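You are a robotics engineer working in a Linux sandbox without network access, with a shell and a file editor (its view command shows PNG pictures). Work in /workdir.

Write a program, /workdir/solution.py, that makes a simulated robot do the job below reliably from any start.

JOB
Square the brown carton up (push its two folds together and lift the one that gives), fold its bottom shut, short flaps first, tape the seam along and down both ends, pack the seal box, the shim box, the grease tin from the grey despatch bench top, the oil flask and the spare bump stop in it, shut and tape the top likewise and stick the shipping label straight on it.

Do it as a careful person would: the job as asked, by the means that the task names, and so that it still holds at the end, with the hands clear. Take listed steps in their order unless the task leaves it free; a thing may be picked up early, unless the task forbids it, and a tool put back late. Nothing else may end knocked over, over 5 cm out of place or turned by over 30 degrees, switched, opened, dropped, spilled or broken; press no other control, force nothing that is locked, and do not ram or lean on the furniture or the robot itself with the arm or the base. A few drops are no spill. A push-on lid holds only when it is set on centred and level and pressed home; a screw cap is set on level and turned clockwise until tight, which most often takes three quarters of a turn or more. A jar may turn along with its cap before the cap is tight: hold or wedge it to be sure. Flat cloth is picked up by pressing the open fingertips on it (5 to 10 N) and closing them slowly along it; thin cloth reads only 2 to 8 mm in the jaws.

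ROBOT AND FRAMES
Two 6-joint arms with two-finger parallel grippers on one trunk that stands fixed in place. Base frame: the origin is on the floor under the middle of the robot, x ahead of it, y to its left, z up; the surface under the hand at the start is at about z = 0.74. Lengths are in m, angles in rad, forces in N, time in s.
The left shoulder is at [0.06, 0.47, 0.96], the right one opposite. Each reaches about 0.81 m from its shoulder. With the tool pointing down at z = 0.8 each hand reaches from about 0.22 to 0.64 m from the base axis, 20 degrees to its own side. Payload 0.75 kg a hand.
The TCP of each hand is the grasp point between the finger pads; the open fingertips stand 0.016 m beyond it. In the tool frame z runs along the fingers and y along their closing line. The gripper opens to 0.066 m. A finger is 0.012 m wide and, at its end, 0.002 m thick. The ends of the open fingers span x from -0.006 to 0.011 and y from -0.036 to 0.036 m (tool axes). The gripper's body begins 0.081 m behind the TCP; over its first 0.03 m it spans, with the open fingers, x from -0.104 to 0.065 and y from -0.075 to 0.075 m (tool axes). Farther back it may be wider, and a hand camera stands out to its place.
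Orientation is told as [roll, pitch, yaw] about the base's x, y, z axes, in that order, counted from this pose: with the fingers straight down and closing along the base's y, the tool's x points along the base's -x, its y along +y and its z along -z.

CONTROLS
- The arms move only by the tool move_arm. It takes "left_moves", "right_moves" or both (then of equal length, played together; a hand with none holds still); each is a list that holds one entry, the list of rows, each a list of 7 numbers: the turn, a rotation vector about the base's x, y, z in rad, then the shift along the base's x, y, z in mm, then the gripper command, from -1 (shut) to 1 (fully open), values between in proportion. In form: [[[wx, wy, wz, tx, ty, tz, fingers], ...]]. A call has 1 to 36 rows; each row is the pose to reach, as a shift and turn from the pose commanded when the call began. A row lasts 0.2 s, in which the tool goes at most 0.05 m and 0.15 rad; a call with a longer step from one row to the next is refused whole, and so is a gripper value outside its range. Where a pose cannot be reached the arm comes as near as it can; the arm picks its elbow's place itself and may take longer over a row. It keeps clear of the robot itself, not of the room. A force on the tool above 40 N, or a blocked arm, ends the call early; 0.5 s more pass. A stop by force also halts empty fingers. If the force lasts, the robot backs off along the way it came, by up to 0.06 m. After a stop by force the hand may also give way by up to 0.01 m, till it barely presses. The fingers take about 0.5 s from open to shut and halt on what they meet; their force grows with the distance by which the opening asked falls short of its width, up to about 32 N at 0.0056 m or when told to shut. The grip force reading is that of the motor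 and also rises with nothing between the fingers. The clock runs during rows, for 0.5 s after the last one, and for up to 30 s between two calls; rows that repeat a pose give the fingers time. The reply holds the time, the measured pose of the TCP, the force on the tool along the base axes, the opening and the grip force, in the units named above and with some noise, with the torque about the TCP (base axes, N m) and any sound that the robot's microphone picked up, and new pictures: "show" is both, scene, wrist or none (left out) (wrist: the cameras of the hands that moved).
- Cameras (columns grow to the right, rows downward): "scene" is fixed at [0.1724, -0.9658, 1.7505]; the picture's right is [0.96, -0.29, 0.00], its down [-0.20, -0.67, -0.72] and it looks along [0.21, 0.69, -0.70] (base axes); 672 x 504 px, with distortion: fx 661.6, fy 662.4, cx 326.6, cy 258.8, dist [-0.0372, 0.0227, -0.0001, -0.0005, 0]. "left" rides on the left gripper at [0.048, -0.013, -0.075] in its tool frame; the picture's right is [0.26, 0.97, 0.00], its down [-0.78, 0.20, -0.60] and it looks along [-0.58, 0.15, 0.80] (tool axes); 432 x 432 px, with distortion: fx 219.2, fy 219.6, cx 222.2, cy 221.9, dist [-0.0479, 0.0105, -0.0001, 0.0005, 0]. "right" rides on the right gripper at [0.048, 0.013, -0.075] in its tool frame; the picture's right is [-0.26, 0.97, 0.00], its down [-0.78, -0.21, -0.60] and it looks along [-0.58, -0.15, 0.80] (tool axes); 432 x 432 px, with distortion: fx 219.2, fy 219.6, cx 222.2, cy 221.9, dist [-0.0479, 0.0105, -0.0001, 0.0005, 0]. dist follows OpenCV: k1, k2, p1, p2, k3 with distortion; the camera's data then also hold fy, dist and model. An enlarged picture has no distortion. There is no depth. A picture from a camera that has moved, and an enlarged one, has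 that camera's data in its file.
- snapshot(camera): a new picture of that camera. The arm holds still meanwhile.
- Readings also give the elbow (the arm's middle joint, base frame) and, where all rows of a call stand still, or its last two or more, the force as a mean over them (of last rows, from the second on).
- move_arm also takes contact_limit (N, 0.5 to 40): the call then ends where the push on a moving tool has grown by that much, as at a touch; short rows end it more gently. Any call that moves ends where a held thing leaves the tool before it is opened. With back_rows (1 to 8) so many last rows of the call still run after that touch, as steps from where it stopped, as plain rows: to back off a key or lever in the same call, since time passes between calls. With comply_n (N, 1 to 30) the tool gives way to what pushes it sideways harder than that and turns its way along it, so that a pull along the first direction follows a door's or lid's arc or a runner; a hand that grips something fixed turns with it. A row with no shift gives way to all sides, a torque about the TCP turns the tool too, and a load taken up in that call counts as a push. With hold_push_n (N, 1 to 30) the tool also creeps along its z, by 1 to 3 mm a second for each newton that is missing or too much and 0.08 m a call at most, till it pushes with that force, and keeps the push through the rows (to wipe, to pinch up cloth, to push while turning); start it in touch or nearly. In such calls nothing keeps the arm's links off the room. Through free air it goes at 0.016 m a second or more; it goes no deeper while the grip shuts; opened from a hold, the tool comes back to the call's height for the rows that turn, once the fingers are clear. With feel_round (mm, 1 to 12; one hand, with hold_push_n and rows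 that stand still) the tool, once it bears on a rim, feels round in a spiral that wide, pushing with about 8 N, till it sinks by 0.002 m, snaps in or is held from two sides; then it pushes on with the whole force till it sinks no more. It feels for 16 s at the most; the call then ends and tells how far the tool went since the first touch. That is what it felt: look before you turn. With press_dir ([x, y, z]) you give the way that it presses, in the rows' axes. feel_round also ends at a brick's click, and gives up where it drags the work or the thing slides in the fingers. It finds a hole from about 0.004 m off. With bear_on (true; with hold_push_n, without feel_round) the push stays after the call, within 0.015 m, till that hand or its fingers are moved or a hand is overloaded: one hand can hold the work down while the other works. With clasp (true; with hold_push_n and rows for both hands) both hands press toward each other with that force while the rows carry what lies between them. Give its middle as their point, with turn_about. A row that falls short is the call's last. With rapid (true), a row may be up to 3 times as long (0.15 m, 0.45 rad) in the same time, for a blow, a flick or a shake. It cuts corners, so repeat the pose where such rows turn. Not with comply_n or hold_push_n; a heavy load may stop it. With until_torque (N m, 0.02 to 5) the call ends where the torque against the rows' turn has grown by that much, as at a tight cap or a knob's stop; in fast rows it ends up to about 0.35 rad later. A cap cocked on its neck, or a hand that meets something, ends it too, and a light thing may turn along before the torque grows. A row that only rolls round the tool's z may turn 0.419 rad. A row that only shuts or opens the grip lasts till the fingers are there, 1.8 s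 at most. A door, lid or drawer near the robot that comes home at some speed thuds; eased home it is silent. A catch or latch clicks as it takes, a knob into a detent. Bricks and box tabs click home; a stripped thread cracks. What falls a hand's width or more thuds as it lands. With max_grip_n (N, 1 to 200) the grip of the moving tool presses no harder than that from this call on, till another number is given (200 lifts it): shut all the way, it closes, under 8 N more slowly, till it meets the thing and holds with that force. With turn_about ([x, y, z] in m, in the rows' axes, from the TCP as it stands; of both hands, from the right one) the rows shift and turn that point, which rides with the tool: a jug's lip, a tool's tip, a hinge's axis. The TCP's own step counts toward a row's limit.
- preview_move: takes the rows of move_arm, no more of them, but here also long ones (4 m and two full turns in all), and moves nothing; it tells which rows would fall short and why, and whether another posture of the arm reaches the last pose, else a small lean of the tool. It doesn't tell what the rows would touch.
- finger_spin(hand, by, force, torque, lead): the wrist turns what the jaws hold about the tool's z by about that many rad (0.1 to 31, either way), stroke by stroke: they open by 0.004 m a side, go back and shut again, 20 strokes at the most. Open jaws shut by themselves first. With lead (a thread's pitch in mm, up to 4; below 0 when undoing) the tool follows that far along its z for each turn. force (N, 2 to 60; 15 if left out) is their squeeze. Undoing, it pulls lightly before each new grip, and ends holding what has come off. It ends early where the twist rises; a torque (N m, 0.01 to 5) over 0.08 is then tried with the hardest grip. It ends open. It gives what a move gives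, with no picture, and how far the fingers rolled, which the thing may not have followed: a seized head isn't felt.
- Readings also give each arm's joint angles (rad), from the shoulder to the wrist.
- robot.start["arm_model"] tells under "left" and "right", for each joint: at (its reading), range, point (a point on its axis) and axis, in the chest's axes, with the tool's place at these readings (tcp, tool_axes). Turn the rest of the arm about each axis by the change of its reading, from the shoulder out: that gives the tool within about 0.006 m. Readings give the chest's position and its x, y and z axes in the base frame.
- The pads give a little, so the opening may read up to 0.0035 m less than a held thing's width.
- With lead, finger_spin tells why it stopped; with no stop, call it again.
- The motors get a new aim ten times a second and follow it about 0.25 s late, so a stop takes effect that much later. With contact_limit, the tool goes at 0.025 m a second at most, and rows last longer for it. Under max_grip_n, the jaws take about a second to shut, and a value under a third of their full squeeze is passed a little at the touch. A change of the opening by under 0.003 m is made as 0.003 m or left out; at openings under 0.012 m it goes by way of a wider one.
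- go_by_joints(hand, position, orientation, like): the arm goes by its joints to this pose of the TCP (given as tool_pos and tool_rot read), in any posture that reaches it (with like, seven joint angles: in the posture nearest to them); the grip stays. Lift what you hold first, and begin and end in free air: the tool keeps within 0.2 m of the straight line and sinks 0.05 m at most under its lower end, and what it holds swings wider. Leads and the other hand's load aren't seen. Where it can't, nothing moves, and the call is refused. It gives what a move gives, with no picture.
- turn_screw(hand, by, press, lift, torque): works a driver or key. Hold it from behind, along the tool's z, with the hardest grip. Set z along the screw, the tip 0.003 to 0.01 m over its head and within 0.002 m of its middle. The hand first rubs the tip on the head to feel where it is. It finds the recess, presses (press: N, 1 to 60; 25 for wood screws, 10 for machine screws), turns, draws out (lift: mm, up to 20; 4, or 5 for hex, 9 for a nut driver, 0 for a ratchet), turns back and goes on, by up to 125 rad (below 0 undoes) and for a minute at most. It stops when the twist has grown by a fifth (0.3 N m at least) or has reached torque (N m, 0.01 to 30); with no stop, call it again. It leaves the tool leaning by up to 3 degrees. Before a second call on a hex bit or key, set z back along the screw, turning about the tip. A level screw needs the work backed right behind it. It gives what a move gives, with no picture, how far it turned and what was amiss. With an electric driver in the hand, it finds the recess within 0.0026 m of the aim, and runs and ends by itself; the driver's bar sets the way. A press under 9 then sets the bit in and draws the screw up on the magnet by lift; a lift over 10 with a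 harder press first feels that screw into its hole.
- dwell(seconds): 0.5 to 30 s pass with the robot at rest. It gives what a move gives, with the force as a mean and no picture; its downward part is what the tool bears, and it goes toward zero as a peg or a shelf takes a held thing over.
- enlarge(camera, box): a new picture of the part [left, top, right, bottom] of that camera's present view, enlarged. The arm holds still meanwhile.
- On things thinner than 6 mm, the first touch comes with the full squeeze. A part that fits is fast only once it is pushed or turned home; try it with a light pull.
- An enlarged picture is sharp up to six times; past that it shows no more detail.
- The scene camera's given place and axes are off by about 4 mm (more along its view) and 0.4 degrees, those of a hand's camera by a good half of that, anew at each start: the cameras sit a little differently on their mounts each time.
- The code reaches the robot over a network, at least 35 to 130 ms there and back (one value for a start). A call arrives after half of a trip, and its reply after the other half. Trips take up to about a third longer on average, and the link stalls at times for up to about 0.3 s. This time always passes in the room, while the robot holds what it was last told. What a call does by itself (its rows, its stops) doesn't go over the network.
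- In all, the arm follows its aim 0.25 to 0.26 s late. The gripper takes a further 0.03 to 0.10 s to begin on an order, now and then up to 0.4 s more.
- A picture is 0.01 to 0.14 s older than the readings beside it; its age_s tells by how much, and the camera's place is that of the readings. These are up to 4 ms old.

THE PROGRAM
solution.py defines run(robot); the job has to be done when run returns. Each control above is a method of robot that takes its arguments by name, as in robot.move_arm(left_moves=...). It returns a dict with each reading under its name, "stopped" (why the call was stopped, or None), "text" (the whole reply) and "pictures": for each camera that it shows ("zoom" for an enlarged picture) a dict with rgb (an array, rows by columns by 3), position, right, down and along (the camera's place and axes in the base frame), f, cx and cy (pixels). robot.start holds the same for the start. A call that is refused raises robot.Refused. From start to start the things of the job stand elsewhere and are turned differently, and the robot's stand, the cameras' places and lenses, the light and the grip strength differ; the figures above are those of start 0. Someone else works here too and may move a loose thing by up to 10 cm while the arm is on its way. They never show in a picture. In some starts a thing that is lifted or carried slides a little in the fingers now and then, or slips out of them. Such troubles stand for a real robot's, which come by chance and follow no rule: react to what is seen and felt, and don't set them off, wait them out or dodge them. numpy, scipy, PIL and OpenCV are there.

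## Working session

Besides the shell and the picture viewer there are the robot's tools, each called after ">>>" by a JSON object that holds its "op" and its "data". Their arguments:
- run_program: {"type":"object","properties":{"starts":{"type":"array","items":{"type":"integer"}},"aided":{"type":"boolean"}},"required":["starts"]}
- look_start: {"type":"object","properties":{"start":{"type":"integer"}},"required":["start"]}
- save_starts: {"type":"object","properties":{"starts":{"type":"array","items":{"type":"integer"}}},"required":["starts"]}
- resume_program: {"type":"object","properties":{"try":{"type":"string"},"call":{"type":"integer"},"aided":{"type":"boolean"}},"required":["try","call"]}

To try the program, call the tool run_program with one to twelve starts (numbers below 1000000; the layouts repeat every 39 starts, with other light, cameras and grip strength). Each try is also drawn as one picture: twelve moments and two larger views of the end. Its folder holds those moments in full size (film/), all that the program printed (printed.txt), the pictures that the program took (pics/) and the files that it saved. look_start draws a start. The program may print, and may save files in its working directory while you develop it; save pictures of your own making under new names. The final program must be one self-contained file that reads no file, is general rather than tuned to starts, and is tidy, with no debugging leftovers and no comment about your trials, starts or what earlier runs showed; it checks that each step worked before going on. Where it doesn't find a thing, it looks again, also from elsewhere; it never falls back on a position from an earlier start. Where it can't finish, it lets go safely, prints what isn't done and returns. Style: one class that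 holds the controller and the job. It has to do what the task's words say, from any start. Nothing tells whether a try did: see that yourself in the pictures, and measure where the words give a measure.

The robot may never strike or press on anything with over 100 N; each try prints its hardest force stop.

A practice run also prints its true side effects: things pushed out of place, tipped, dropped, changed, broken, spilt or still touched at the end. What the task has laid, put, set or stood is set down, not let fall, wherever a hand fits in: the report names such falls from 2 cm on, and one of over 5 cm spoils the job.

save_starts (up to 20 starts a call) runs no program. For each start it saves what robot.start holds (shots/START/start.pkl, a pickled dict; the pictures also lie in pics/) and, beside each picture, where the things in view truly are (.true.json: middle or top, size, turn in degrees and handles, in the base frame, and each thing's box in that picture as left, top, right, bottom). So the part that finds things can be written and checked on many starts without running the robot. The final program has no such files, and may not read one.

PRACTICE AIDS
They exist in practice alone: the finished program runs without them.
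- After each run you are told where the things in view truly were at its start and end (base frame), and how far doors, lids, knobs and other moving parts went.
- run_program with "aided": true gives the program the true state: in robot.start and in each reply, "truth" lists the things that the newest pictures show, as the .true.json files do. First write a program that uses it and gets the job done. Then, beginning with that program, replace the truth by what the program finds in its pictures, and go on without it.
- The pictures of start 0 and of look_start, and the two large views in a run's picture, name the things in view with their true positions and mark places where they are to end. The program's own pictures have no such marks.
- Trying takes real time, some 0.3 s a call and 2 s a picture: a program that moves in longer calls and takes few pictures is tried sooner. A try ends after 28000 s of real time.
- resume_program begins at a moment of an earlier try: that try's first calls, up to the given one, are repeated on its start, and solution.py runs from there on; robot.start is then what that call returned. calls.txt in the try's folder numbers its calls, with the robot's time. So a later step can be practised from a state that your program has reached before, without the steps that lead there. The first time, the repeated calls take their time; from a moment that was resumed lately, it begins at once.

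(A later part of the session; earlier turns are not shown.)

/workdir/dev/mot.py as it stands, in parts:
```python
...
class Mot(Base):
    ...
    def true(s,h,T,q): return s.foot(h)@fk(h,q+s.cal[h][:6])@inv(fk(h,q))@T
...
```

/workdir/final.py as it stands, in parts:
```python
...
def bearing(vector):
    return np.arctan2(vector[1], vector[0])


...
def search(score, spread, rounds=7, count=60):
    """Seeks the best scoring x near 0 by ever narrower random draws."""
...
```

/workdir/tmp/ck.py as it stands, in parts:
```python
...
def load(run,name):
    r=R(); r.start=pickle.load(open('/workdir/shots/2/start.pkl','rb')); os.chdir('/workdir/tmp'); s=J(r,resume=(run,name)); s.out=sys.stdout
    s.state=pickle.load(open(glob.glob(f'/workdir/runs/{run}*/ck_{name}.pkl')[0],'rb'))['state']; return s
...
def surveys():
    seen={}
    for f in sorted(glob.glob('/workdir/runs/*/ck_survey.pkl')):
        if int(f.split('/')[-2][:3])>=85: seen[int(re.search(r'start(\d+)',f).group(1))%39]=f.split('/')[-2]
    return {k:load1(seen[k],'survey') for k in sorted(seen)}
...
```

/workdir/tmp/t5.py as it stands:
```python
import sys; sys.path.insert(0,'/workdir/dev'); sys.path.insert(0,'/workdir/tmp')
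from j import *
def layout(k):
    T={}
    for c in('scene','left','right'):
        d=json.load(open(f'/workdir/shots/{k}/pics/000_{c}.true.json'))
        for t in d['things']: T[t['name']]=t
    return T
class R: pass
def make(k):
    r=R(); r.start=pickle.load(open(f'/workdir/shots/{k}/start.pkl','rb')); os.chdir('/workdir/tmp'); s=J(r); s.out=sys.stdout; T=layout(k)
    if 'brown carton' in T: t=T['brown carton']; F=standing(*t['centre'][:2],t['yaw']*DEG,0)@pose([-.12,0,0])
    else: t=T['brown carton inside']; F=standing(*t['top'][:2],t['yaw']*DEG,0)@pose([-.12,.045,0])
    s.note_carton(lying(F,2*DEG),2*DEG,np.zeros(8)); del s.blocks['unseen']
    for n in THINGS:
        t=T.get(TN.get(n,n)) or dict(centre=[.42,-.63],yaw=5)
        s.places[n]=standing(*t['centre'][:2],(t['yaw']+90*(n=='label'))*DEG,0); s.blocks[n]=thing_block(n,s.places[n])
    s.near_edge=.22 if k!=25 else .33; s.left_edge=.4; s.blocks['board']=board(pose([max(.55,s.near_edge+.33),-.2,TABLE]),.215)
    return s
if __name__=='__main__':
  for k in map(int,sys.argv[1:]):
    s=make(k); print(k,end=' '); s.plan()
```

```bash
cd /workdir && cat tmp/ck.py tmp/t39.py; cat dev/j.py
```

```text
from t5 import *
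def load(run,name):
    r=R(); r.start=pickle.load(open('/workdir/shots/2/start.pkl','rb')); os.chdir('/workdir/tmp'); s=J(r,resume=(run,name)); s.out=sys.stdout
    s.state=pickle.load(open(glob.glob(f'/workdir/runs/{run}*/ck_{name}.pkl')[0],'rb'))['state']; return s
def load1(run,name):
    f=glob.glob(f'/workdir/runs/{run}/ck_{name}.pkl')[0]; r=R(); r.start=pickle.load(open('/workdir/shots/2/start.pkl','rb')); s=J.__new__(J); s.robot=r; s.views=[]; s.out=sys.stdout
    s.__dict__.update(pickle.load(open(f,'rb'))); return s
import re
def surveys():
    seen={}
    for f in sorted(glob.glob('/workdir/runs/*/ck_survey.pkl')):
        if int(f.split('/')[-2][:3])>=85: seen[int(re.search(r'start(\d+)',f).group(1))%39]=f.split('/')[-2]
    return {k:load1(seen[k],'survey') for k in sorted(seen)}
def limits(s,work,place,top=3):
    got=[]; 
    g=work.__globals__; old=g['sweep']
    def sw(poses,points):
        for i,(h,f) in enumerate(poses):
            q,m=joints_for(h,f); mid,r=arm_balls(h,q); got.append((m/7,f'{i}{h[0]}:joint{np.argmin(np.r_[q-JOINT_LOW,JOINT_HIGH-q])%6+1}'))
            for n in ("label","tape gun","board","stand"): got.append(((block_gap(s.blocks[n],mid)-r).min(),f'{i}{h[0]}:{n}'))
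        pts=np.reshape(points,(-1,3))
        for n in ("label","tape gun","board","stand"): got.append((block_gap(s.blocks[n],pts).min(),f'carton:{n}'))
        return old(poses,points)
    g['sweep']=sw; work(place); g['sweep']=old
    return ' '.join(f'{n} {v*1e3:.0f}' for v,n in sorted(got)[:top] if v<.02)
from ck import *
s=load1('107_start21','short1'); s.errors={c:np.zeros(18) for c in CAMERAS}
for C in (standing(.35,-.09,-35*DEG,ON_FLAPS),standing(.35,-.05,-83*DEG,ON_END)):
  out=[]
  for d in (-32,0,12,20,30,40,50,65):
    B=[arm_balls(h,joints_for(h,inside_long_flap(h,C,d))[0],0) for h in SIDE]
    out.append(f"{d}:{(np.linalg.norm(B[0][0][:,None]-B[1][0],axis=2)-B[0][1][:,None]-B[1][1]).min()*1e3:.0f}/{min(joints_for(h,inside_long_flap(h,C,d))[1] for h in SIDE):.2f}")
  print(*out)
guns={}
for f in glob.glob('/workdir/shots/*/pics/*.true.json'):
    for t in json.load(open(f))['things']:
        if t['name']=='red tape gun': guns[int(f.split('/')[3])%39]=t
s.blocks={k:v for k,v in s.blocks.items() if k in('bench','stand','right shoulder')}; blocks=s.around('tape gun')
def worth(P,lean,tilt):
    g=gun_grasp(lean,tilt); way=[leaned('right',P@g@pose(-.09*Z)),P@g@pose(-.04*Z)]+raising(P,g)
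    gap=min((block_gap(b,m)-r).min() for f in way[:3] for m,r in [arm_balls('right',joints_for('right',f)[0])] for b in blocks[1:])
    m,r=arm_balls('right',joints_for('right',way[2])[0]); low=(block_gap(blocks[0],m)-r).min()
    return room('right',way),gap,low
for k in sorted(guns):
    t=guns[k]; P=standing(*t['centre'][:2],t['yaw']*DEG,0)
    W={(l,ti):worth(P,l,ti) for l in (40,30,20,10,0) for ti in (0,8,-8,15,-15)}
    b=max(W,key=lambda c:min(W[c][0],.15,W[c][1]/.035*.15,W[c][2]*30)-.0006*(40-c[0])-.003*abs(c[1]))
    print(k,P[:2,3].round(2),t['yaw'],b,np.round(W[b],3),end=' | ' if k%2==0 else '\n')
from lab import *
import traceback,functools
CFG=json.load(open('/workdir/dev/cfg.json'))
TN={'label':'shipping label','tape gun':'red tape gun'}
def where(e): return [f'{x.name}' for x in traceback.extract_tb(e.__traceback__) if '_cls' in x.filename][-5:]
class J(Lab):
    verbose=False
    def call(s,name,**k):
        r=Packer.call(s,name,**k); s.n+=1; s.take(r); s.raw=r
        ex=[l[:200] for l in r['text'].split('\n') if not l.startswith(('time_s','left_','right_','chest','left joints','right joints','taken','stops so')) and name!='enlarge']
        if ex and not r.get('stopped'): s.p('text',*ex)
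        if name=='move_arm':
            F={h:np.linalg.norm(r[h+'_force']) for h in SIDE}
            who=[x.name for x in traceback.extract_stack() if '_cls' in x.filename and x.name not in('move','play','swing','roll','call','<lambda>')][-1]
            if (s.verbose and who!='travel') or max(F.values())>30: s.st(' ',who,f'{s.span():.4f}')
            if who in CFG.get('film',[]): s.film()
            if who in CFG.get('wrist',[]): s.tag=who; s.picture('left'); s.tag=''
        return r
    def move(s,**k):
        who=[x.name for x in traceback.extract_stack() if '_cls' in x.filename and x.name not in('roll',)][-1]
        P={h:np.reshape(k[h],(-1,4,4)) for h in SIDE if h in k}; n=max([1]+[len(p) for p in P.values()]); st=CFG.get('split',{}).get(who)
        if not st or n==1: return super().move(**k)
        for i in range(0,n,st): super().move(**{**k,**{h:p[i:i+st] for h,p in P.items()},'free':k.get('free',()) if i+st>=n else ()})
    def film(s):
        P=s.carton[:3,3]; r=CFG.get('r',.24); keep=dict(s.state); s.truth={}
        if not hasattr(s,'sc'): s.sc={k:v for k,v in s.robot.snapshot(camera='scene')['pictures']['scene'].items() if k not in('rgb','truth')}; s.n+=1
        q=apply(inverse(camera_pose(s.sc)),P); u=q[:2]/q[2]*s.sc['f']+[s.sc['cx'],s.sc['cy']]; w=r/q[2]*s.sc['f']; u=np.clip(u,w,[672-w,504-w])
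        s.call('enlarge',camera='scene',box=[int(a) for a in np.r_[u-w,u+w]]); C,th,f=s.tell('   film',())
        if C is not None: s.p('      tips',*[(apply(inverse(C)@s.tool(h),FINGERTIP)*1e3).round(0) for h in SIDE])
    def locate(s,*a,**k):
        before=s.carton; s.truth={k:v for k,v in s.truth.items() if not any(w in k for w in('wall','flap','carton'))}; s.tag='locate'
        try: share=super().locate(*a,**k)
        finally:
            C,th,f=s.true_carton(); s.tag=''
            if C is not None:
                if C[:3,2]@s.carton[:3,2]<0: C=C@pose(axes=rot(X*np.pi)); f=f[[6,5,4,7,2,1,0,3]]; th=np.pi-th
                d=difference(C,s.carton)*[1e3,1e3,1e3,57.3,57.3,57.3]; m=difference(before,s.carton)*[1e3,1e3,1e3,57.3,57.3,57.3]
                s.p('locate',s.carton[:2,3],f'{bearing(s.carton[:,0])/DEG:.0f} err',d.round(0)[[0,1,2,5]],'moved',m.round(0)[[0,1,5]],f'th {s.corner/DEG:.0f}/{th/DEG:.0f}',(s.flaps[:4]/DEG).round(0).astype(int),(f/DEG).round(0).astype(int))
        s.p(f'  share {share:.2f}'); return share
    def find_near(s,name,views,*a,**k):
        P=super().find_near(name,views,*a,**k); t=s.truth.get(TN.get(name,name))
        if P is None: s.p('find',name,'NONE',t and t['centre'])
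        elif t: s.p('find',name,P[:2,3],f'{bearing(P[:,0])/DEG:.0f} err',((P[:2,3]-t['centre'][:2])*1e3).round(0),f"{wrap(bearing(P[:,0])/DEG-t['yaw']-90*(name=='label'),180):.0f}" if 'tin' not in name and 'bump' not in name else '',f"tilt {t['tilt']}" if t['tilt'] else '')
        return P
    upset=barred=jammed=False
    def note_trouble(s,e):
        s.p('RECOVER',str(e).replace('a move was stopped (stopped in ','').replace('; the commanded pose is now the measured one)','').replace('(the readings are from after the stop)',''),where(e)); s.st(); s.upset=True
        d={k:v for k,v in s.__dict__.items() if k not in NOSAVE}; d['state']={k:v for k,v in s.state.items() if k!='pictures'}; pickle.dump(d,open(f'ck_t{s.n}.pkl','wb'))
        s.count=getattr(s,'count',0)+1
        if CFG.get('fatal') and s.count>=CFG['fatal']: raise KeyboardInterrupt
    def plan(s):
        t=time.time(); super().plan(); f=lambda P:f'({P[0,3]:.2f},{P[1,3]:.2f},{bearing(P[:,0])/DEG:.0f})'
        s.p('plan',f(s.fold_place),f(s.work_place),f(s.pack_place),f'edges {s.near_edge:.2f} {s.left_edge:.2f} fit',[round(s.misfit(w(p),("label","tape gun","board","stand"))*1e3) for w,p in ((squaring,s.fold_place),(taping,s.work_place),(packing,s.pack_place))])
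    def set_down(s,hand,place):
        s.p('set_down',hand,s.held[hand][0],place[:2,3]); return super().set_down(hand,place)
    def gun_true(s,guess):
        t=s.truth['red tape gun']; hb=np.array([.1535,.0625,.029])
        def res(x):
            G=nudged(guess,x); R=G[:3,:3]
            return np.r_[(apply(G,[0,0,.029])-t['centre'])*1e3,(apply(G,[-.094,-.0165,.029])-t['handles'][0])*1e3,np.degrees(np.arccos(np.clip(R[2,2],-1,1)))-t['tilt'],
              np.degrees(wrap(np.arctan2(R[1,0],R[0,0])-DEG*t['yaw']))*np.hypot(R[0,0],R[1,0]),(2*np.abs(R[2])@hb-np.diff(t['foot_top_z'])[0])*500,x[3:]]
        return nudged(guess,least_squares(res,np.zeros(6)).x)
    def gun_note(s,tag):
        if 'red tape gun' in s.fresh:
            G=s.gun_true(s.tool('right')@s.held['right'][1]); g=inverse(G)@s.tool('right')
            s.p(tag,'gun in hand',(difference(gun_grasp(52),g)*[1e3,1e3,1e3,57.3,57.3,57.3]).round(1)); return inverse(g)
    def sight_gun(s):
        s.tag='gun'
        try: share=super().sight_gun()
        finally: s.tag=''
        g=inverse(s.held['right'][1]); T=s.tool('right')@s.held['right'][1]; e=''
        if 'red tape gun' in s.truth: G=s.gun_true(T); e=((apply(T,ROLLER)-apply(G,ROLLER))@s.carton[:3,:3]*1e3).round(0),(rotvec(T@inverse(G))@s.carton[:3,:3]/DEG).round(0)
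        s.p(f'sight {share:.2f}',(difference(gun_grasp(40),g)*[1e3,1e3,1e3,57.3,57.3,57.3]).round(1),'err',e)
    def roll(s,*st,**k):
        r=super().roll(*st,**k)
        if CFG.get('rolls'): s.p('  roll',np.round(st[-1],3),'->',(r*1e3).round(0),f"o{s.opening('right'):.4f}")
        if CFG.get('rolls',0)>1: s.true_roller()
        return r
    def true_roller(s):
        s.truth={}; s.picture('scene'); C,_,_=s.true_carton()
        if C[2,2]<0: C=C@pose(axes=rot(X*np.pi))
        if C[:3,0]@s.carton[:3,0]<0: C=C@pose(axes=rot(Z*np.pi))
        G=inverse(C)@s.gun_true(s.tool('right')@s.held['right'][1])
        D=inverse(s.carton)@C
        s.p('      true roller',(apply(G,ROLLER)*1e3).round(0),'dip',round(np.degrees(np.arctan2(-G[2,0],G[0,0]))),'axle',(G[:3,2]).round(2),'carton',(D[:3,3]*1e3).round(0),f'{bearing(D[:,0])/DEG:.1f}')
    def tape_shares(s):
        s.tag='tape'; r=super().tape_shares(); s.tag=''; s.p('tape',r); return r
    def label_turn(s):
        s.tag='label'; r=super().label_turn(); s.tag=''; t=s.truth.get('shipping label'); s.p('label',r,t and (t['centre'],t['yaw'],t['tilt'])); return r
if CFG.get('patch'): exec(compile(open(f"/workdir/dev/{CFG['patch']}.py").read(),'patch_cls','exec'))
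def run(robot):
    res=CFG.get('resume'); s=J(robot,resume=res); go=not res; s.verbose=False
    try:
        for name,(_,step,*a) in zip('survey clear square stand short1 bottom turn seal shim grease oil spare short2 top label'.split(),s.steps()):
            if go:
                s.verbose=name in CFG.get('verbose',[]); t=time.time(); s.attempt(step,*a); s.ck(name,f'real {time.time()-t:.0f}')
                if name==CFG.get('stop'): break
            go=go or name==res[1]
        s.withdraw(*SIDE); s.p('END')
    except Trouble as e: s.p('TROUBLE',e,where(e)); s.st()
    except KeyboardInterrupt: pass
    except Exception: s.p(traceback.format_exc()[-1500:])
    s.save()
```

```bash
cd /workdir && ls shots | tr '\n' ' '; ls shots/2 shots/2/pics; python3 - <<'E'
import json,glob
f=sorted(glob.glob('/workdir/shots/2/**/*.true.json',recursive=True)); print(f)
for g in f[:3]:
    d=json.load(open(g)); print(type(d), [t['name'] for t in (d['things'] if isinstance(d,dict) else d)])
E
cat src/f_carton.py
```

```text
0 1 10 103 107 11 115 12 13 14 15 16 17 18 19 2 20 21 22 23 24 25 26 27 28 29 3 30 31 32 33 34 35 36 37 38 39 4 43 44 46 49 5 52 56 57 6 64 68 7 76 8 82 83 85 88 9 91 95 96 shots/2:
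pics
start.pkl

shots/2/pics:
000_left.json
000_left.png
000_left.true.json
000_right.json
000_right.png
000_right.true.json
000_scene.json
000_scene.png
000_scene.true.json
['/workdir/shots/2/pics/000_left.true.json', '/workdir/shots/2/pics/000_right.true.json', '/workdir/shots/2/pics/000_scene.true.json']
<class 'dict'> ['brown carton', 'seal box', 'brown carton inside', 'shim box', 'grease tin', 'oil flask', 'spare bump stop', 'shipping label', 'brown carton back wall', 'brown carton back bottom flap', 'brown carton back top flap', 'brown carton front bottom flap', 'brown carton left wall', 'brown carton left bottom flap', 'brown carton front top flap', 'brown carton left top flap']
<class 'dict'> ['brown carton', 'seal box', 'brown carton inside', 'shim box', 'grease tin', 'oil flask', 'spare bump stop', 'shipping label', 'brown carton back wall', 'brown carton back bottom flap', 'brown carton back top flap', 'brown carton front bottom flap', 'brown carton left wall', 'brown carton left bottom flap', 'brown carton front top flap', 'brown carton left top flap']
<class 'dict'> ['brown carton', 'seal box', 'brown carton inside', 'shim box', 'grease tin', 'oil flask', 'spare bump stop', 'shipping label', 'brown carton back wall', 'brown carton back bottom flap', 'brown carton back top flap', 'brown carton front bottom flap', 'brown carton left wall', 'brown carton left bottom flap', 'brown carton front top flap', 'brown carton left top flap']

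    # ------------------------------------------------------------ squaring the carton

    def left_fold(self):
        return self.carton @ inverse(lying(np.eye(4), self.corner))

    def drag_way(self, aim):
        """The flat carton's way to where its left fold shall lie: turning early or late, as keeps it clear of things."""
        middle = pose([(LENGTH + WIDTH) / 2, 0, 0])
        start = self.left_fold() @ middle
        change = difference(start, aim @ middle)
        ways = [[nudged(start, change * np.repeat([share**early, share ** (1 / early)], 3)) @ inverse(middle)
                 for share in np.linspace(0, 1, 9)] for early in (1, 2, 0.5)]

        def crowding(way):
            points = np.concatenate([carton_points(lying(fold, 0), 0) for fold in way])
            return sum(np.maximum(0.015 - block_gap(self.blocks[name], points), 0).sum() for name in ("tape gun", "label", "board"))

        return min(ways, key=crowding)

    def press_along(self, grip=1, **paths):
        """Presses the fingertips on a thing and draws it along their paths, leading on by as much as the soft arms trail."""
        press = {"hold_push_n": 3}
        self.travel(grip=dict.fromkeys(paths, grip), **{hand: leaned(hand, shifted(path[0], 0.04 * Z)) for hand, path in paths.items()})
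        self.move(speed=0.05, free=paths, **{hand: shifted(path[0], 0.006 * Z) for hand, path in paths.items()})
        self.move(speed=0.015, rest=10, options=press, **{hand: path[0] for hand, path in paths.items()})
        first = {hand: self.offset(hand) for hand in paths}
        self.move(speed=0.06, spin=0.3, options=press, **{hand: path[1:] for hand, path in paths.items()})
        self.move(speed=0.04, options=press,
                  **{hand: shifted(path[-1], (first[hand] - self.offset(hand)) * [1, 1, 0]) for hand, path in paths.items()})
        self.move(speed=0.06, free=paths,
                  **{hand: [shifted(path[-1], 0.003 * Z), leaned(hand, shifted(path[-1], 0.06 * Z))] for hand, path in paths.items()})

    def drag(self):
        """Slides the flat carton to the place for squaring, with both hands if the left one reaches it."""
        aim = self.fold_place
        for slack in (0.006, 0.008, 0.012, 0.016, 0.02, 0.02, 0.025):
            if self.suits(squaring, self.left_fold(), self.fold_place, slack):
                return
            way = self.drag_way(aim)
            paths = {"left": on_blank("left", way, 0.045), "right": on_blank("right", way, 0.33)}
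            if min(-frame[2, 2] for frame in paths["left"]) < np.sin(55 * DEG):
                paths = {"right": on_blank("right", way, 0.21)}
                self.withdraw("left")
            self.press_along(**paths)
            self.note_carton(lying(way[-1], self.corner), self.corner, self.flaps)
            self.locate(corner=0.02, flaps=0.01)
            aim = beyond(aim, self.left_fold(), self.fold_place)
        raise Trouble("the flat carton could not be slid to its place")

    def open_blank(self, force):
        """Pushes the two folds together and lifts the right one, until the walls stay a little open."""
        fold = self.left_fold()
        steep = max(range(55, 69), key=lambda dip: dip - 1e3 * max(0.12 - self.posture("left", at_left_fold(fold, 0, 0, dip * DEG))[1], 0))

        def folds(degrees, push, gap=0.0, lift=0.0):
            dip, down = np.interp(degrees, [30, 70], [steep, 51]) * DEG, (lift == 0) * 3 * Z
            return dict(left=pressed("left", at_left_fold(fold, -gap, lift, dip), push * fold[:3, 0] - 2 * down),
                        right=pressed("right", at_right_fold(fold, degrees * DEG, gap, lift), -push * fold[:3, 0] - (degrees == 0) * down))

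        self.travel(grip={"left": 1, "right": 1}, **folds(0, 0, 0.01, 0.06))
        self.move(free=SIDE, **folds(0, 0, 0.01, 0.012))
        self.settle(*SIDE)
        self.move(speed=0.015, **folds(0, 0, 0.01))
        self.move(speed=0.03, **folds(0, 8))
        flat = self.span()
        for degrees, share in ((5, 0.9), (8, 1), (18, 0.8), (30, 0.6)):
            self.move(speed=0.04, **folds(degrees, share * force))
        opened = self.span() < flat - 0.008
        for degrees, push in ((45, 6), (60, 4.5), (75, 3.5)) if opened else ():
            self.move(speed=0.05, **folds(degrees, push))
        end = 25 * opened
        self.move(speed=0.06, **folds(end, 0, 0, 0.002))
        self.move(speed=0.1, free=SIDE, **folds(end, 0, 0.03, 0.03))
        self.note_carton(lying(fold, (2 + 16 * opened) * DEG), (2 + 16 * opened) * DEG, self.flaps)
        self.locate(corner=0.2, flaps=0.02)

    def overbend(self):
        """Pushes the walls over, well past square, so that they spring back to about square."""
        fold, rest, dip = self.left_fold(), self.corner / DEG, 51 * DEG

        def arc(start, end, rise=0.0):
            return [hooked(fold, degrees * DEG, np.interp(degrees, [55, 92, 135], [0.006, -0.008, -0.022]),
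                           np.interp(degrees, [30, 70, 88, 135], [0.003, 0, -0.012, -0.009]) + rise * (135 - degrees) / 45)
                    for degrees in np.linspace(start, end, 8)[1:]]

        self.travel(grip={"left": 1, "right": 1}, left=at_left_fold(fold, -0.02, 0.04, dip), right=hooked(fold, self.corner, -0.02, 0.05))
        self.move(free=SIDE, left=at_left_fold(fold, -0.012, 0.008, dip), right=hooked(fold, self.corner, -0.02))
        self.move(speed=0.015, left=[at_left_fold(fold, x, 0, dip) for x in (-0.008, 0.002)],
                  right=[hooked(fold, self.corner, push) for push in (-0.01, 0.004)])
        self.move(speed=0.08, right=arc(rest, 92))
        self.move(free=["left"], left=[at_left_fold(fold, x, z, dip) for x, z in ((-0.02, 0.008), (-0.07, 0.08), (-0.14, 0.18))])
        self.move(speed=0.06, right=arc(92, 135))
        self.call("dwell", seconds=10)
        self.move(speed=0.08, right=arc(135, 90, 0.024))
        self.move(free=["right"], right=hooked(fold, 90 * DEG, -0.05, 0.07))
        self.note_carton(lying(fold, np.pi / 2), np.pi / 2, self.flaps)
        self.locate(corner=0.25, flaps=0.02)

    def square(self):
        for force in (14, 18, 14, 22):
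            if self.corner < 10 * DEG:
                self.drag()
                self.open_blank(force)
            if 10 * DEG <= self.corner < 68 * DEG:
                self.overbend()
            if self.corner >= 68 * DEG:
                return
        raise Trouble("the carton does not stay square")

    # ------------------------------------------------------------ carrying the carton between both hands

    def clasping(self, hand, way, spot, steepest):
        """The hand's roll and tilts along the carton's way that keep it best within reach and clear of things."""
        tilts, best = np.arange(-steepest, steepest + 1, 4) * DEG, (np.inf,)
        blocks = [block for name, block in self.blocks.items() if name != "carton"]
        for roll in (1, -1):
            costs, paths, before = np.zeros(len(tilts)), [[] for _ in tilts], None
            for k, frame in enumerate(way):
                gap = 0.025 if k in (0, len(way) - 1) else 0.0
                joints, margins = map(np.array, zip(*[joints_for(hand, at_end_wall(hand, frame, spot, tilt, gap, roll)) for tilt in tilts]))
                middles, radii = map(np.array, zip(*[arm_balls(hand, angles) for angles in joints]))
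                clear = np.min([block_gap(block, middles) - radii for block in blocks], axis=(0, 2))
                own = block_gap(carton_block(frame, np.pi / 2, self.flaps), middles + gap * SIDE[hand] * frame[:3, 0]) - radii
                steps = np.zeros((len(tilts), len(tilts))) if before is None else ((joints[:, None] - before) ** 2).sum(axis=2)
                steps = steps**2 + costs + 20 * (tilts[:, None] - tilts) ** 2
                costs = steps.min(axis=1) + 100 * np.maximum(0.3 - margins, 0) ** 2 + 2e4 * np.maximum(0.025 - clear, 0) ** 2
                costs += 4 * tilts**2
                costs += 5e4 * np.maximum(0.006 - own[radii > 0.015].reshape(len(tilts), -1).min(axis=1), 0) ** 2
                paths, before = [paths[j] + [tilt] for j, tilt in zip(steps.argmin(axis=1), tilts)], joints
            best = min(best, (costs.min(), roll, paths[costs.argmin()]))
        return best[1:]

    def carry(self, way, spot, steepest):
        """Takes the carton along the way, clasped at three points of its end walls; the hand that stands squarer is shut."""
        grips = {hand: self.clasping(hand, way, spot, steepest) for hand in SIDE}
        shut = min(SIDE, key=lambda hand: np.abs(grips[hand][1]).max())
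        clasp = dict(hold_push_n=6, clasp=True)

        def hands(part, gap=0.0, force=0.0, skew=0.0):
            return {hand: np.array([pressed(hand, at_end_wall(hand, frame, spot + skew * spot[1] * X, tilt, gap + 0.033 * abs(skew), roll),
                                            force * SIDE[hand] * frame[:3, 0])
                                    for frame, tilt in zip(way, tilts)])[part] for hand, (roll, tilts) in grips.items()}

        def check():
            if abs(self.span() - LENGTH - 0.01) > 0.02:
                raise Trouble("the carton is not between the hands")

        skew = 1 / np.tan(self.corner)
        self.travel(grip={shut: -1, OTHER[shut]: 1}, **hands(0, 0.024, 0, skew))
        self.move(free=SIDE, **hands(0, 0.01, 0, skew))
        self.move(speed=0.02, rest=0, **hands(0, 0.002, 0, skew))
        self.move(speed=0.02, rest=0, **hands(0, 0, 8, skew / 2))
        self.move(rest=10, options=clasp, **hands(0, 0, 8))
        check()
        self.postures = list({round(frame[2, 2]): frame for frame in way if np.abs(frame[2, :3]).max() > 0.999}.values())
        self.blocks["carton"] = pose([*way[-1][:2, 3], TABLE]), np.array([0.17, 0.17, 0.27])
        self.move(speed=0.1, spin=0.5, rest=0, options=clasp, **hands(slice(1, -1), 0, 8))
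        self.move(speed=0.02, options=clasp, **hands(-1, 0, 8))
        check()
        self.move(speed=0.06, free=SIDE, **hands(-1, 0.024))

    def stand_up(self):
        """Stands the squared carton on its top flaps; the open tube slips from hands that tilt much."""
        if self.carton[2, 2] < 0.5:
            self.square()
            way = standing_up(self.carton, self.pack_place)
            self.carry(way, STANDING_SPOT, 12)
            self.note_carton(way[-1], (self.corner + np.pi / 2) / 2, self.flaps)
            self.locate(corner=0.15)

    def tow(self, way):
        """Draws the open carton over the bench by one of its long flaps."""
        angle = self.flaps[0]
        self.travel(grip={"left": 1, "right": 1}, **{hand: round_flap(hand, way[0], angle, 0.065) for hand in SIDE})
        self.move(speed=0.08, free=SIDE, **{hand: round_flap(hand, way[0], angle) for hand in SIDE})
        self.move(grip={"left": -1, "right": -1}, rest=6, options={"max_grip_n": 12})
        self.move(speed=0.06, spin=0.3, **{hand: [round_flap(hand, frame, angle) for frame in way[1:]] for hand in SIDE})
        self.move(grip={"left": 0, "right": 0}, rest=3)
        self.move(free=SIDE, **{hand: self.back_off(hand, 0.065) for hand in SIDE})

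    def shift(self, work, place):
        """Slides the standing carton to the place for some work, unless it stands well enough.

        Each further go aims beyond the place by as much as the last one fell short.
        """
        aim = place = at_height(place, self.carton[2, 3] - TABLE)
        for slack in (0.006, 0.009, 0.013, 0.02, 0.025):
            if self.suits(work, self.carton, place, slack):
                return
            if 15 * DEG < self.flaps[0] < 75 * DEG:
                self.spread_long_flaps()
            way = [blend(self.carton, aim, share) for share in np.linspace(0, 1, 7)]
            if self.flaps[0] > 75 * DEG:
                self.press_along(**{hand: [on_lid(hand, frame) for frame in way] for hand in SIDE})
            else:
                self.tow(way)
            self.note_carton(place, self.corner, self.flaps)
            self.locate(flaps=0.03)
            aim = beyond(aim, self.carton, place)
        raise Trouble("the carton could not be set at its place")

    def turn_over(self):
        """Turns the carton from its open flaps onto its taped bottom."""
        if self.flaps[4] < 1:
            if self.carton[2, 2] > 0.5:
                self.shift(packing, self.pack_place)
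            way = turning_over(self.carton, shifted(self.pack_place, -0.005 * X))
            turned = self.carton[2, 2] < -0.5
            if not turned:
                self.carry(way, TURNING_SPOT, 28)
            self.note_carton((self.carton if turned else way[-1]) @ pose(axes=rot(X * np.pi)), np.pi / 2, np.r_[OPEN, SHUT])
        self.locate(corner=0.03, flaps=0.1)
        self.withdraw("right")

    # ------------------------------------------------------------ folding the flaps

    def spread_long_flaps(self):
        """Bends both long flaps a little outward, since they bar the short ones if they lean in at all."""
        begin = np.clip(max(self.flaps[0], self.flaps[2]) / DEG + 22, 20, 65)

        def hands(*stations):
            return {hand: np.squeeze([inside_long_flap(hand, self.carton, *station) for station in stations]) for hand in SIDE}

        self.travel(grip={"left": -1, "right": -1}, **hands((begin, 0.05)))
        self.move(speed=0.08, free=SIDE, **hands((begin, 0)))
        self.move(speed=0.05, rest=12, **hands((0, 0), (-32, 0)))
        self.move(speed=0.08, free=SIDE, **hands((12, 0), (12, 0.05)))
        self.flaps[[0, 2]] = -12 * DEG
        self.locate(flaps=[0.1, 0.04, 0.1, 0.04])

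    def fold_short_flaps(self):
        """Holds both short flaps far down in the carton for a while, so that they spring back to about level."""
        if self.barred or max(self.flaps[0], self.flaps[2]) > (-6 if self.flaps[4] > 1 else 8) * DEG:
            self.spread_long_flaps()
        begin = min(self.flaps[1], self.flaps[3], 60 * DEG) / DEG

        def hands(angles, press=0.0):
            return {hand: [pressed(hand, frame, bending(2 + SIDE[hand], self.carton, degrees, begin))
                           for degrees, frame in zip(angles, on_short_flap(hand, self.carton, angles, press))] for hand in SIDE}

        self.travel(grip={"left": -1, "right": -1}, **{hand: path[0] for hand, path in hands([begin], -0.025).items()})
        self.move(free=SIDE, **hands([begin], -0.012))
        self.move(speed=0.04, **hands(np.linspace(begin, begin + 28, 4)))
        reached = [apply(on_short_flap(hand, self.carton, [begin + 28])[0], FINGERTIP) for hand in SIDE]
        self.barred = self.span() - np.linalg.norm(reached[0] - reached[1]) > 0.024
        if self.barred:
            raise Trouble("the short flaps do not give")
        self.move(speed=0.06, **hands(np.linspace(begin + 28, 158, 14)))
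        self.call("dwell", seconds=12)
        self.move(speed=0.08, **{hand: on_short_flap(hand, self.carton, np.linspace(150, 70, 7)) for hand in SIDE})
        self.move(free=SIDE, **{hand: self.raised(hand, 0.08) for hand in SIDE})
        self.flaps[[1, 3]] = 87 * DEG
        self.locate(flaps=[0.05, 0.02, 0.05, 0.02])

    def fold_long_flaps(self):
        """Folds both long flaps down and leaves the left hand holding them."""
        carton, begin = self.carton, min(self.flaps[0], self.flaps[2]) / DEG

        def hands(angles, press):
            return {hand: [pressed(hand, on_long_flap(hand, carton, degrees, press), bending(1 + SIDE[hand], carton, degrees, begin) * [1, 1, 0])
                           for degrees in angles] for hand in SIDE}

        self.travel(grip={"left": 1, "right": -1}, **{hand: path[0] for hand, path in hands([begin], -0.025).items()})
        self.move(free=SIDE, **hands([begin], -0.012))
        self.move(speed=0.03, **hands(np.linspace(begin, max(begin, 45), 5), 0.004))
        self.move(speed=0.035, **hands(np.linspace(max(begin, 45), 90, 6), 0.004))
        self.move(speed=0.03, rest=2, left=pressed("left", on_long_flap("left", carton, 90, 0.003), -12 * Z))
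        self.move(free=["right"], right=[self.back_off("right", 0.04), shifted(self.back_off("right", 0.1), 0.03 * Z)])
        self.note_carton(carton, self.corner, np.r_[SHUT, self.flaps[4:]])
        self.jammed = (self.tool("left") - on_long_flap("left", carton, 90))[2, 3] > 0.012
        if not self.jammed:
            self.locate(["right"], 0.03, 0.02)
        if self.jammed or self.flaps[[0, 2]].min() < 80 * DEG:
            raise Trouble("the long flaps do not lie flat")
```

```bash
cd /workdir && cat src/h_job.py src/z_run.py; cat src/d_look.py
```

```text
    # ------------------------------------------------------------ packing and labelling

    def pack(self, name):
        """Sets an item down at its place in the carton."""

        def choose(place):
            for grasp in self.packing_grasps(name, place):
                return grasp
            raise Trouble(f"the {name} cannot be gripped for packing")

        if self.packed(name):
            print(f"The {name} slipped out of the fingers into the carton.")
            return
        self.spot(name)
        for _ in range(3):
            if not self.packing_grasps(name, self.places[name]):
                self.park(name)
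        self.take_item(name, "left", choose)
        way = into_slot(self.carton, name, self.held["left"][1])
        over = leaned("left", way[0])
        self.travel(left=over)
        for end in (2, 4, 6):
            self.move(speed=0.06, left=way[max(end - 2, 1):end])
            if self.offset("left")[2] > 0.013:
                self.move(speed=0.08, free=["left"], left=way[end - 2:0:-1] + [over])
                self.locate(["left"], 0.02, 0.1)
                raise Trouble("the hand came down on a flap")
        self.move(speed=0.025, left=way[6:])
        if not self.holds("left"):
            raise Trouble(f"the {name} slipped out")
        self.release("left")
        self.move(speed=0.08, free=["left"], left=[shifted(way[-1], 0.12 * Z), over])
        self.locate(["left"], 0.02, 0.05)
        if not self.packed(name):
            raise Trouble(f"the {name} is not in the carton")
        del self.blocks[name]

    def packed(self, name):
        return (np.abs(apply(inverse(self.carton), self.places[name][:3, 3])[:2]) < [LENGTH / 2, WIDTH / 2]).all()

    def take_label(self):
        """Peels the label off its feeder, with the hand swung so that the arm reaches both feeder and carton."""
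        label = self.spot("label")
        places = [slid(self.carton, [x, y, turn]) for y in np.arange(0, -0.1, -0.03) for x, turn in ((0, 0), (0, 0.2), (-0.02, -0.2))]
        choices = product(places, sorted(range(-45, 41, 5), key=abs))
        place, self.label_swing = self.best_place(choices, lambda choice: labelling(label, choice[1], choice[0]))
        self.shift(partial(labelling, label, self.label_swing), place)
        self.withdraw("right")
        label = self.spot("label")
        way = peeling(label, self.label_swing)
        self.travel(grip={"left": -0.3}, left=way[0])
        self.settle("left")
        self.move(speed=0.05, free=["left"], left=way[1])
        self.settle("left")
        self.move(grip={"left": -1}, rest=5, options={"max_grip_n": 200})
        self.move(speed=0.04, left=way[2:])
        self.move(free=["left"], left=self.raised("left", 0.12))
        if self.find_near("label", [self.picture("scene")], label, 0.01, 10) is not None:
            raise Trouble("the label did not come off its feeder")
        self.held["left"] = "label", inverse(way[1]) @ label

    def dab(self, x, y):
        """Presses the right fingertips on a spot of the label."""
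        self.move(speed=0.06, free=["right"], right=[self.raised("right", 0.025), dabbing(self.carton, x, y, 0.012)])
        self.move(speed=0.025, right=dabbing(self.carton, x, y, -0.008))

    def lay_label(self):
        """Lays the label lengthwise on the carton's top, and lets it go once the right hand has pressed its far end on."""
        way = laying(self.carton, self.label_swing)
        self.travel(left=way[0])
        self.settle("left")
        self.move(speed=0.04, left=way[1:5])
        del self.held["left"]
        self.travel(grip={"right": -1}, right=dabbing(self.carton, 0.04, 0, 0.03))
        self.dab(0.035, 0)
        self.move(grip={"left": -0.7}, rest=3)
        self.move(speed=0.03, left=way[5])
        self.move(free=["left"], left=way[6])

    def label_turn(self):
        """By how many degrees the label on the carton's top is askew, or None if it is not there."""
        middle, views = apply(self.carton, [0, LABEL_Y, ON_END]), self.views_of(self.carton[:3, 3], SIDE)
        maps, grid, _ = self.above(views, ["light"], middle[2], middle[:2] - 0.13, middle[:2] + 0.13, 0.0015)
        score, frame = match(maps, grid, THINGS["label"][3][:2], bearing(self.carton[:, 0]) + np.arange(-44, 45, 2) * DEG)
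        return (bearing(frame[:, 0]) - bearing(self.carton[:, 0])) / DEG if score > 0.25 else None

    def label(self):
        """Sticks the label on the carton's top and presses it down all over."""
        if "left" not in self.held and self.label_turn() is None:
            self.take_label()
        if "left" in self.held:
            self.lay_label()
        self.travel(grip={"right": -1}, right=dabbing(self.carton, 0.04, 0, 0.03))
        for x, y in product((0.04, 0.012, -0.016, -0.044), (0, 0.024, -0.024)):
            self.dab(x, y)
        self.move(free=["right"], right=self.raised("right", 0.08))
        self.locate(corner=0.02, flaps=0.01)
        turn = self.label_turn()
        if turn is None:
            raise Trouble("the label is not on the carton")
        if abs(turn) > 8:
            print(f"The label is {abs(turn):.0f} degrees askew.")

    # ------------------------------------------------------------ the job

    def let_go(self, keep=None):
        """Gets both hands free, and empty but for the thing to keep."""
        for hand in SIDE:
            if hand in self.held and not self.holds(hand):
                self.release(hand, 0.066)
            if hand not in self.held and self.grip[hand] < -0.9:
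                self.move(grip={hand: -0.5}, rest=3)
        for hand in SIDE:
            start = self.goal[hand] if hand in self.held else self.back_off(hand, 0.015)
            with suppress(Trouble):
                self.move(speed=0.06, free=[hand], **{hand: [start, leaned(hand, shifted(start, 0.06 * Z))]})
        for hand, (name, _) in list(self.held.items()):
            if name == "tape gun":
                self.return_gun()
            elif name != keep:
                self.set_down(hand, self.places[name])

    def recover(self):
        """Lets go after a step went wrong, and looks how the carton now stands."""
        self.let_go(keep="label")
        if "carton" in self.blocks:
            self.locate(corner=0.2, flaps=0.3)
        self.upset = False

    def attempt(self, step, *arguments, tries=4):
        """Does a step, and begins it anew if it goes wrong."""
        for count in range(1, tries + 1):
            try:
                if self.upset:
                    self.recover()
                return step(*arguments)
            except Trouble as trouble:
                self.note_trouble(trouble)
                if count == tries:
                    raise

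    def note_trouble(self, trouble):
        print("Trouble:", trouble)
        self.upset = True

    def prepare(self):
        self.survey()
        self.plan()

    def steps(self):
        return [("find the things", self.prepare), ("make room on the bench", self.clear_bench), ("square the carton up", self.square),
                ("stand it up", self.stand_up), ("fold the bottom's short flaps", self.fold_short_flaps),
                ("shut and tape the bottom", self.seal), ("turn the carton over", self.turn_over),
                *[(f"pack the {name}", self.pack, name) for name in SLOTS],
                ("fold the top's short flaps", self.fold_short_flaps), ("shut and tape the top", self.seal), ("stick the label on", self.label)]

    def work(self):
        """Does the steps in turn, tells what could not be done and takes the hands away."""
        left_to_do = self.steps()
        try:
            while left_to_do:
                self.attempt(*left_to_do[0][1:])
                del left_to_do[0]
            print("The carton is packed, taped and labelled.")
        except Trouble:
            print("Not done:", "; ".join(step[0] for step in left_to_do))
            with suppress(Trouble):
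                self.let_go()
        for hand in [*SIDE, *SIDE]:
            with suppress(Trouble):
                self.withdraw(hand)


def run(robot):
    Packer(robot).work()

    # ------------------------------------------------------------ looking

    def picture(self, camera, box=None):
        """A view through a camera, with the parts that the arms hide marked as not known."""
        if camera in SIDE:
            self.call("dwell", seconds=0.5)
        if box is None:
            reply = self.call("snapshot", camera=camera)
        else:
            reply = self.call("enlarge", camera=camera, box=[int(edge) for edge in box])
        picture = next(iter(reply["pictures"].values()))
        lens, rgb = straighten(picture)
        view = dict(lens=lens, camera=camera, mount=camera_pose(picture))
        if camera in SIDE:
            view.update(joints=self.joints(camera), mount=inverse(self.reading(camera)) @ view["mount"])
        eye, hidden = self.eye(view), np.zeros(rgb.shape[:2], np.uint8)
        grey = bench_colour(view, eye, rgb)
        self.grey[camera] = self.grey[camera] if grey is None else grey
        view.update(colour_maps(rgb / self.grey[camera]))
        for hand in SIDE:
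            if hand == camera:
                for side in (-1, 1):
                    finger = (FINGER_HULL + self.opening(hand) / 2 * Y) * [1, side, 1]
                    fill_hull(hidden, project(view, inverse(self.tool(hand)) @ eye, finger))
                continue
            for middle, radius in zip(*arm_balls(hand, self.joints(hand), self.opening(hand))):
                depth = (middle - eye[:3, 3]) @ eye[:3, 2]
                if depth > 0.02:
                    size = (radius + 0.015) / depth * view["lens"][0, 0]
                    cv2.circle(hidden, np.clip(project(view, eye, middle), -9000, 9000).astype(int).tolist(), int(size), 1, -1)
        hidden &= (view["value"] < 0.7) & (view["tape"] < 0.5)
        view["known"] = 1 - cv2.dilate(hidden, np.ones((5, 5))).astype(np.float32)
        return view

    def eye(self, view, errors=None):
        """Where the view's camera truly was."""
        camera = view["camera"]
        errors = (errors or self.errors)[camera]
        mount = nudged(view["mount"], errors[12:])
        return true_pose(camera, errors, view["joints"]) @ mount if camera in SIDE else mount

    def above(self, views, names, height, low, high, step):
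        return from_above(views, [self.eye(view) for view in views], names, height, low, high, step)

    def facing(self, hand, place, target, roll=0.0):
        """Tool pose with the hand's camera at place and target in the part of its picture that the fingers leave free."""
        mount = self.mount[hand]
        sight = axes(mount[:3, :3] @ [0, -0.4, 1], X)
        home = unit((shoulder(hand) - place) * [1, 1, 0])
        turn = axes(np.asarray(target) - place, rot(Z * roll) @ home - 0.3 * Z) @ sight.T
        return pose(place - turn @ mount[:3, 3], turn)

    def viewpoints(self, hand, target, places, rolls=(0, 0.6, -0.6, 1.2, -1.2), other=None):
        """Those poses for a look at target from these places that the arm can take in free air."""
        other = self.aim[OTHER[hand]] if other is None else joints_for(OTHER[hand], other)[0]
        for place in places:
            for roll in rolls:
                frame = self.facing(hand, np.array(place, float), target, roll)
                joints, margin = joints_for(hand, frame)
                if margin > 0.12 and self.clearance(hand, joints, other) > 0.035:
                    yield frame

    def look(self, hand, target, places):
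        """A view of target from the first of these places that the hand can get to, as a list."""
        for frame in self.viewpoints(hand, target, places):
            self.travel(grip={hand: 1}, **{hand: frame})
            return [self.picture(hand)]
        return []

    def withdraw(self, *hands):
        """Takes hands up and to their own sides."""
        self.travel(**{hand: pose([0.26, 0.36 * SIDE[hand] - 0.12, 1.06], TOOL_DOWN) for hand in hands})

    def overview(self):
        """Views that together show the whole bench."""
        views = []
        for hand, targets in (("right", [(0.42, -0.6), (0.48, -0.22)]), ("left", [(0.36, -0.04), (0.55, 0.2), (0.32, 0.28)])):
            for x, y in targets:
                places = [(x - back, y + SIDE[hand] * 0.04, z) for back in (0.06, 0.1, 0.15) for z in (1.14, 1.2)]
                views += self.look(hand, [x, y, TABLE], places)
            self.withdraw(hand)
        return views + [self.picture("scene")]

    def views_of(self, target, hands, turn=0.0):
        """Views of target by those of these hands that are empty, each from its own side, and by the scene camera."""
        frames = {}
        for hand in [hand for hand in hands if hand not in self.held]:
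            way = bearing(shoulder(hand) - target) + SIDE[hand] * turn
            places = [target + out * heading(way + aside) + up * Z
                      for out, up in ((0.25, 0.29), (0.29, 0.26), (0.19, 0.35)) for aside in (0, 0.4, -0.4)]
            for frame in islice(self.viewpoints(hand, target, places, other=frames.get(OTHER[hand])), 1):
                frames[hand] = frame
        if frames:
            self.travel(grip=dict.fromkeys(frames, 1), **frames)
        return [self.picture(camera) for camera in [*frames, "scene"]]

    def calibrate(self, views):
        """Finds the flat carton and, from views of it in many postures, how the arms and cameras truly stand."""
        views = list(views)
        maps, grid, _ = self.above(views, ["card"], TABLE + 0.007, (0.05, -0.75), (0.8, 0.25), 0.005)
        score, fold = match(maps, grid, BLANK, np.arange(-170, -9, 4) * DEG)
        if score < 0.4:
            raise Trouble("the flat carton was not found")
        middle, fold = fold[:3, 3], fold @ pose([-(LENGTH + WIDTH) / 2, 0, -0.007])
        chance = np.random.default_rng(0)
        for hand in ("right", "left"):
            places = middle + chance.uniform([-0.28, -0.3, 0.22], [0.06, 0.36, 0.42], (150, 3))
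            frames = list(self.viewpoints(hand, middle, places, (-1.3, -0.6, 0, 0.6, 1.3)))
            postures = np.array([joints_for(hand, frame)[0] for frame in frames]) * [2, 2, 2, 1, 1, 0.7]
            nearest, chosen = np.linalg.norm(postures - postures.mean(axis=0), axis=1), []
            for _ in range(7):
                chosen.append(nearest.argmax())
                nearest = np.minimum(nearest, np.linalg.norm(postures - postures[chosen[-1]], axis=1))
            for k in sorted(chosen, key=lambda k: postures[k, 5]):
                self.travel(**{hand: frames[k]})
                views.append(self.picture(hand))
            self.withdraw(hand)

        seen = {hand: np.r_[np.zeros(12), camera_shift([view for view in views if view["camera"] == hand]), 0, 0, 0] for hand in SIDE}

        def errors(x):
            return {"left": seen["left"] + x[4:22], "right": seen["right"] + x[22:40], "scene": np.r_[np.zeros(12), x[40:]]}

        def scene(x):
            corner = 2 * DEG + x[3]
            return carton_panels(lying(slid(fold, x), corner), corner), [self.eye(view, errors(x)) for view in views]

        arm = [0.012] * 3 + [0.05] * 3 + [0.007] * 3 + [0.01] * 3 + [0.0005] * 3 + [0.005] * 3
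        spread = [0.05, 0.05, 0.2, 0.004] + arm + arm + [0.005] * 3 + [0.007] * 3
        x, share = fit_outline(views, scene, spread, (0.06, 0.04, 0.02, 0.01, 0.005, 0.003, 0.002))
        if share < 0.5:
            raise Trouble("the cameras' views of the flat carton do not agree")
        self.errors = errors(x)
        self.goal = {hand: self.tool(hand) for hand in SIDE}
        self.note_carton(lying(slid(fold, x), 2 * DEG), 2 * DEG, np.zeros(8))

    def note_carton(self, frame, corner, flaps):
        self.carton, self.corner, self.flaps = grounded(frame, corner, flaps), corner, np.array(flaps)
        self.blocks["carton"], self.postures = carton_block(self.carton, corner, flaps), [self.carton]

    def locate(self, hands=SIDE, corner=0.1, flaps=0.05):
        """Looks where the carton is and how it is folded. Corner and flaps tell how unsure these angles are.

        If it is not as expected, it is looked at from other sides, and other places and ways of being folded are tried.
        """

        def fit(frame, upper, spread):
            def state(x):
                angles = self.corner + x[3], np.r_[np.minimum(upper + x[4:], 92 * DEG), self.flaps[4:]]
                return grounded(slid(frame, x), *angles), *angles

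            spread = np.r_[spread[:4], spread[4:] if frame[2, 2] > 0.5 else [0.01] * 4]
            x, score = fit_shape(views, [self.eye(view) for view in views], lambda x: carton_panels(*state(x)), ("card", "tape"), spread)
            return score, state(x)

        guesses = [(frame, self.flaps[:4], np.r_[0.03, 0.03, 0.15, corner, np.broadcast_to(flaps, 4)]) for frame in self.postures]
        for turn, least in ((0, 0.8), (0.6, 0.77), (-0.5, 0.72)):
            views = self.views_of(self.carton[:3, 3], hands, turn)
            score, found = max((fit(*guess) for guess in guesses), key=lambda result: result[0])
            if score > least:
                self.note_carton(*found)
                return score
            wide = np.r_[0.05, 0.05, 0.3, 0.05 + corner, [0.2, 0.1] * 2]
            guesses = guesses[:len(self.postures)] + [(found[0], found[2][:4], wide)]
            guesses += [(slid(frame, [0, 0, angle]), self.flaps[:4], wide) for frame in self.postures for angle in (-0.7, 0, 0.7)]
            if found[0][2, 2] > 0.5:
                guesses += [(found[0], SHUT * shut, wide) for shut in ([0, 0, 0, 0], [0, 1, 0, 1], [1, 1, 1, 1])]
        raise Trouble("the carton was not found in a shape that it can have")

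    def find_near(self, name, views, place, within=0.13, degrees=180, least=0.52):
        """Finds a thing near a place and heading, first roughly and then closely, and notes where it is."""
        length, width, height, pattern = THINGS[name]
        degrees = min(degrees, 60) if name == "label" else degrees
        for size, step, turns in ((length + 0.02 + within, 0.003, np.arange(-degrees, degrees + 1, 10)), (length + 0.02, 0.0012, np.arange(-10, 11))):
            maps, grid, _ = self.above(views, {part[0] for part in pattern}, TABLE + height, place[:2, 3] - size, place[:2, 3] + size, step)
            score, place = match(maps, grid, pattern, [0] if length == width else bearing(place[:, 0]) + turns * DEG)
        if score < least:
            return None
        self.places[name] = shifted(place, -height * Z)
        self.blocks[name] = thing_block(name, self.places[name])
        return self.places[name]

    def spot(self, name, views=None):
        """Looks for a thing from close by and from the side where it was last, else at its likeliest place on the bench."""
        for again in (False, True):
            if again or name not in self.places:
                middle = pose([0.45, -0.55 if name == "tape gun" else 0, TABLE])
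                if self.find_near(name, self.overview() if again or not views else views, middle, 0.45, least=0.25) is None:
                    continue
            target = apply(self.places[name], THINGS[name][2] * Z)
            hand = min(SIDE, key=lambda hand: np.linalg.norm(target - shoulder(hand)) - 0.03 * SIDE[hand])
            way = bearing(shoulder(hand) - target)
            for aside, nearest, height in ((0, 0.04, 0.25), (1.2, 0.13, 0.3), (-1.2, 0.13, 0.3)):
                places = [target + (nearest + out) * heading(way + aside) + height * Z for out in (0, 0.04, 0.08, 0.13, 0.18, -0.09)]
                if self.find_near(name, self.look(hand, target, places), self.places[name]) is not None:
                    return self.places[name]
        raise Trouble(f"the {name} was not found")
```

```bash
cd /workdir && cat > tmp/t40.py <<'E'
from ck import *
S=surveys(); print(sorted(S))
G={}
for f in sorted(glob.glob('/workdir/runs/*/ck_survey.pkl')):
    try: d=pickle.load(open(f,'rb')); G[int(re.search(r'start(\d+)',f).group(1))%39]=d['places']['tape gun']
    except Exception as e: pass
for k in sorted(G): print(k,G[k][:2,3].round(2),round(bearing(G[k][:,0])/DEG),end=' | ')
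pickle.dump(G,open('/workdir/tmp/guns.pkl','wb'))
E
cd tmp && python3 t40.py
```

```text
[0, 1, 2, 3, 4, 5, 6, 7, 8, 9, 10, 11, 12, 13, 14, 15, 16, 17, 18, 19, 20, 21, 25]
0 [ 0.55 -0.54] 10 | 1 [ 0.49 -0.55] 6 | 2 [ 0.49 -0.64] 14 | 3 [ 0.52 -0.58] -6 | 4 [ 0.4 -0.7] 4 | 5 [ 0.5  -0.63] -4 | 6 [ 0.43 -0.63] 1 | 7 [ 0.41 -0.63] -3 | 8 [ 0.4 -0.6] 10 | 9 [ 0.38 -0.63] 0 | 10 [ 0.37 -0.6 ] 22 | 11 [ 0.42 -0.45] 6 | 12 [ 0.46 -0.49] 4 | 13 [ 0.37 -0.56] 22 | 14 [ 0.48 -0.57] 2 | 15 [ 0.5  -0.45] 2 | 16 [ 0.43 -0.68] 22 | 17 [ 0.42 -0.58] -14 | 18 [ 0.4 -0.6] 6 | 19 [ 0.45 -0.52] 14 | 20 [ 0.53 -0.67] 9 | 21 [ 0.4 -0.5] 11 | 25 [ 0.56 -0.62] 27 | 
```

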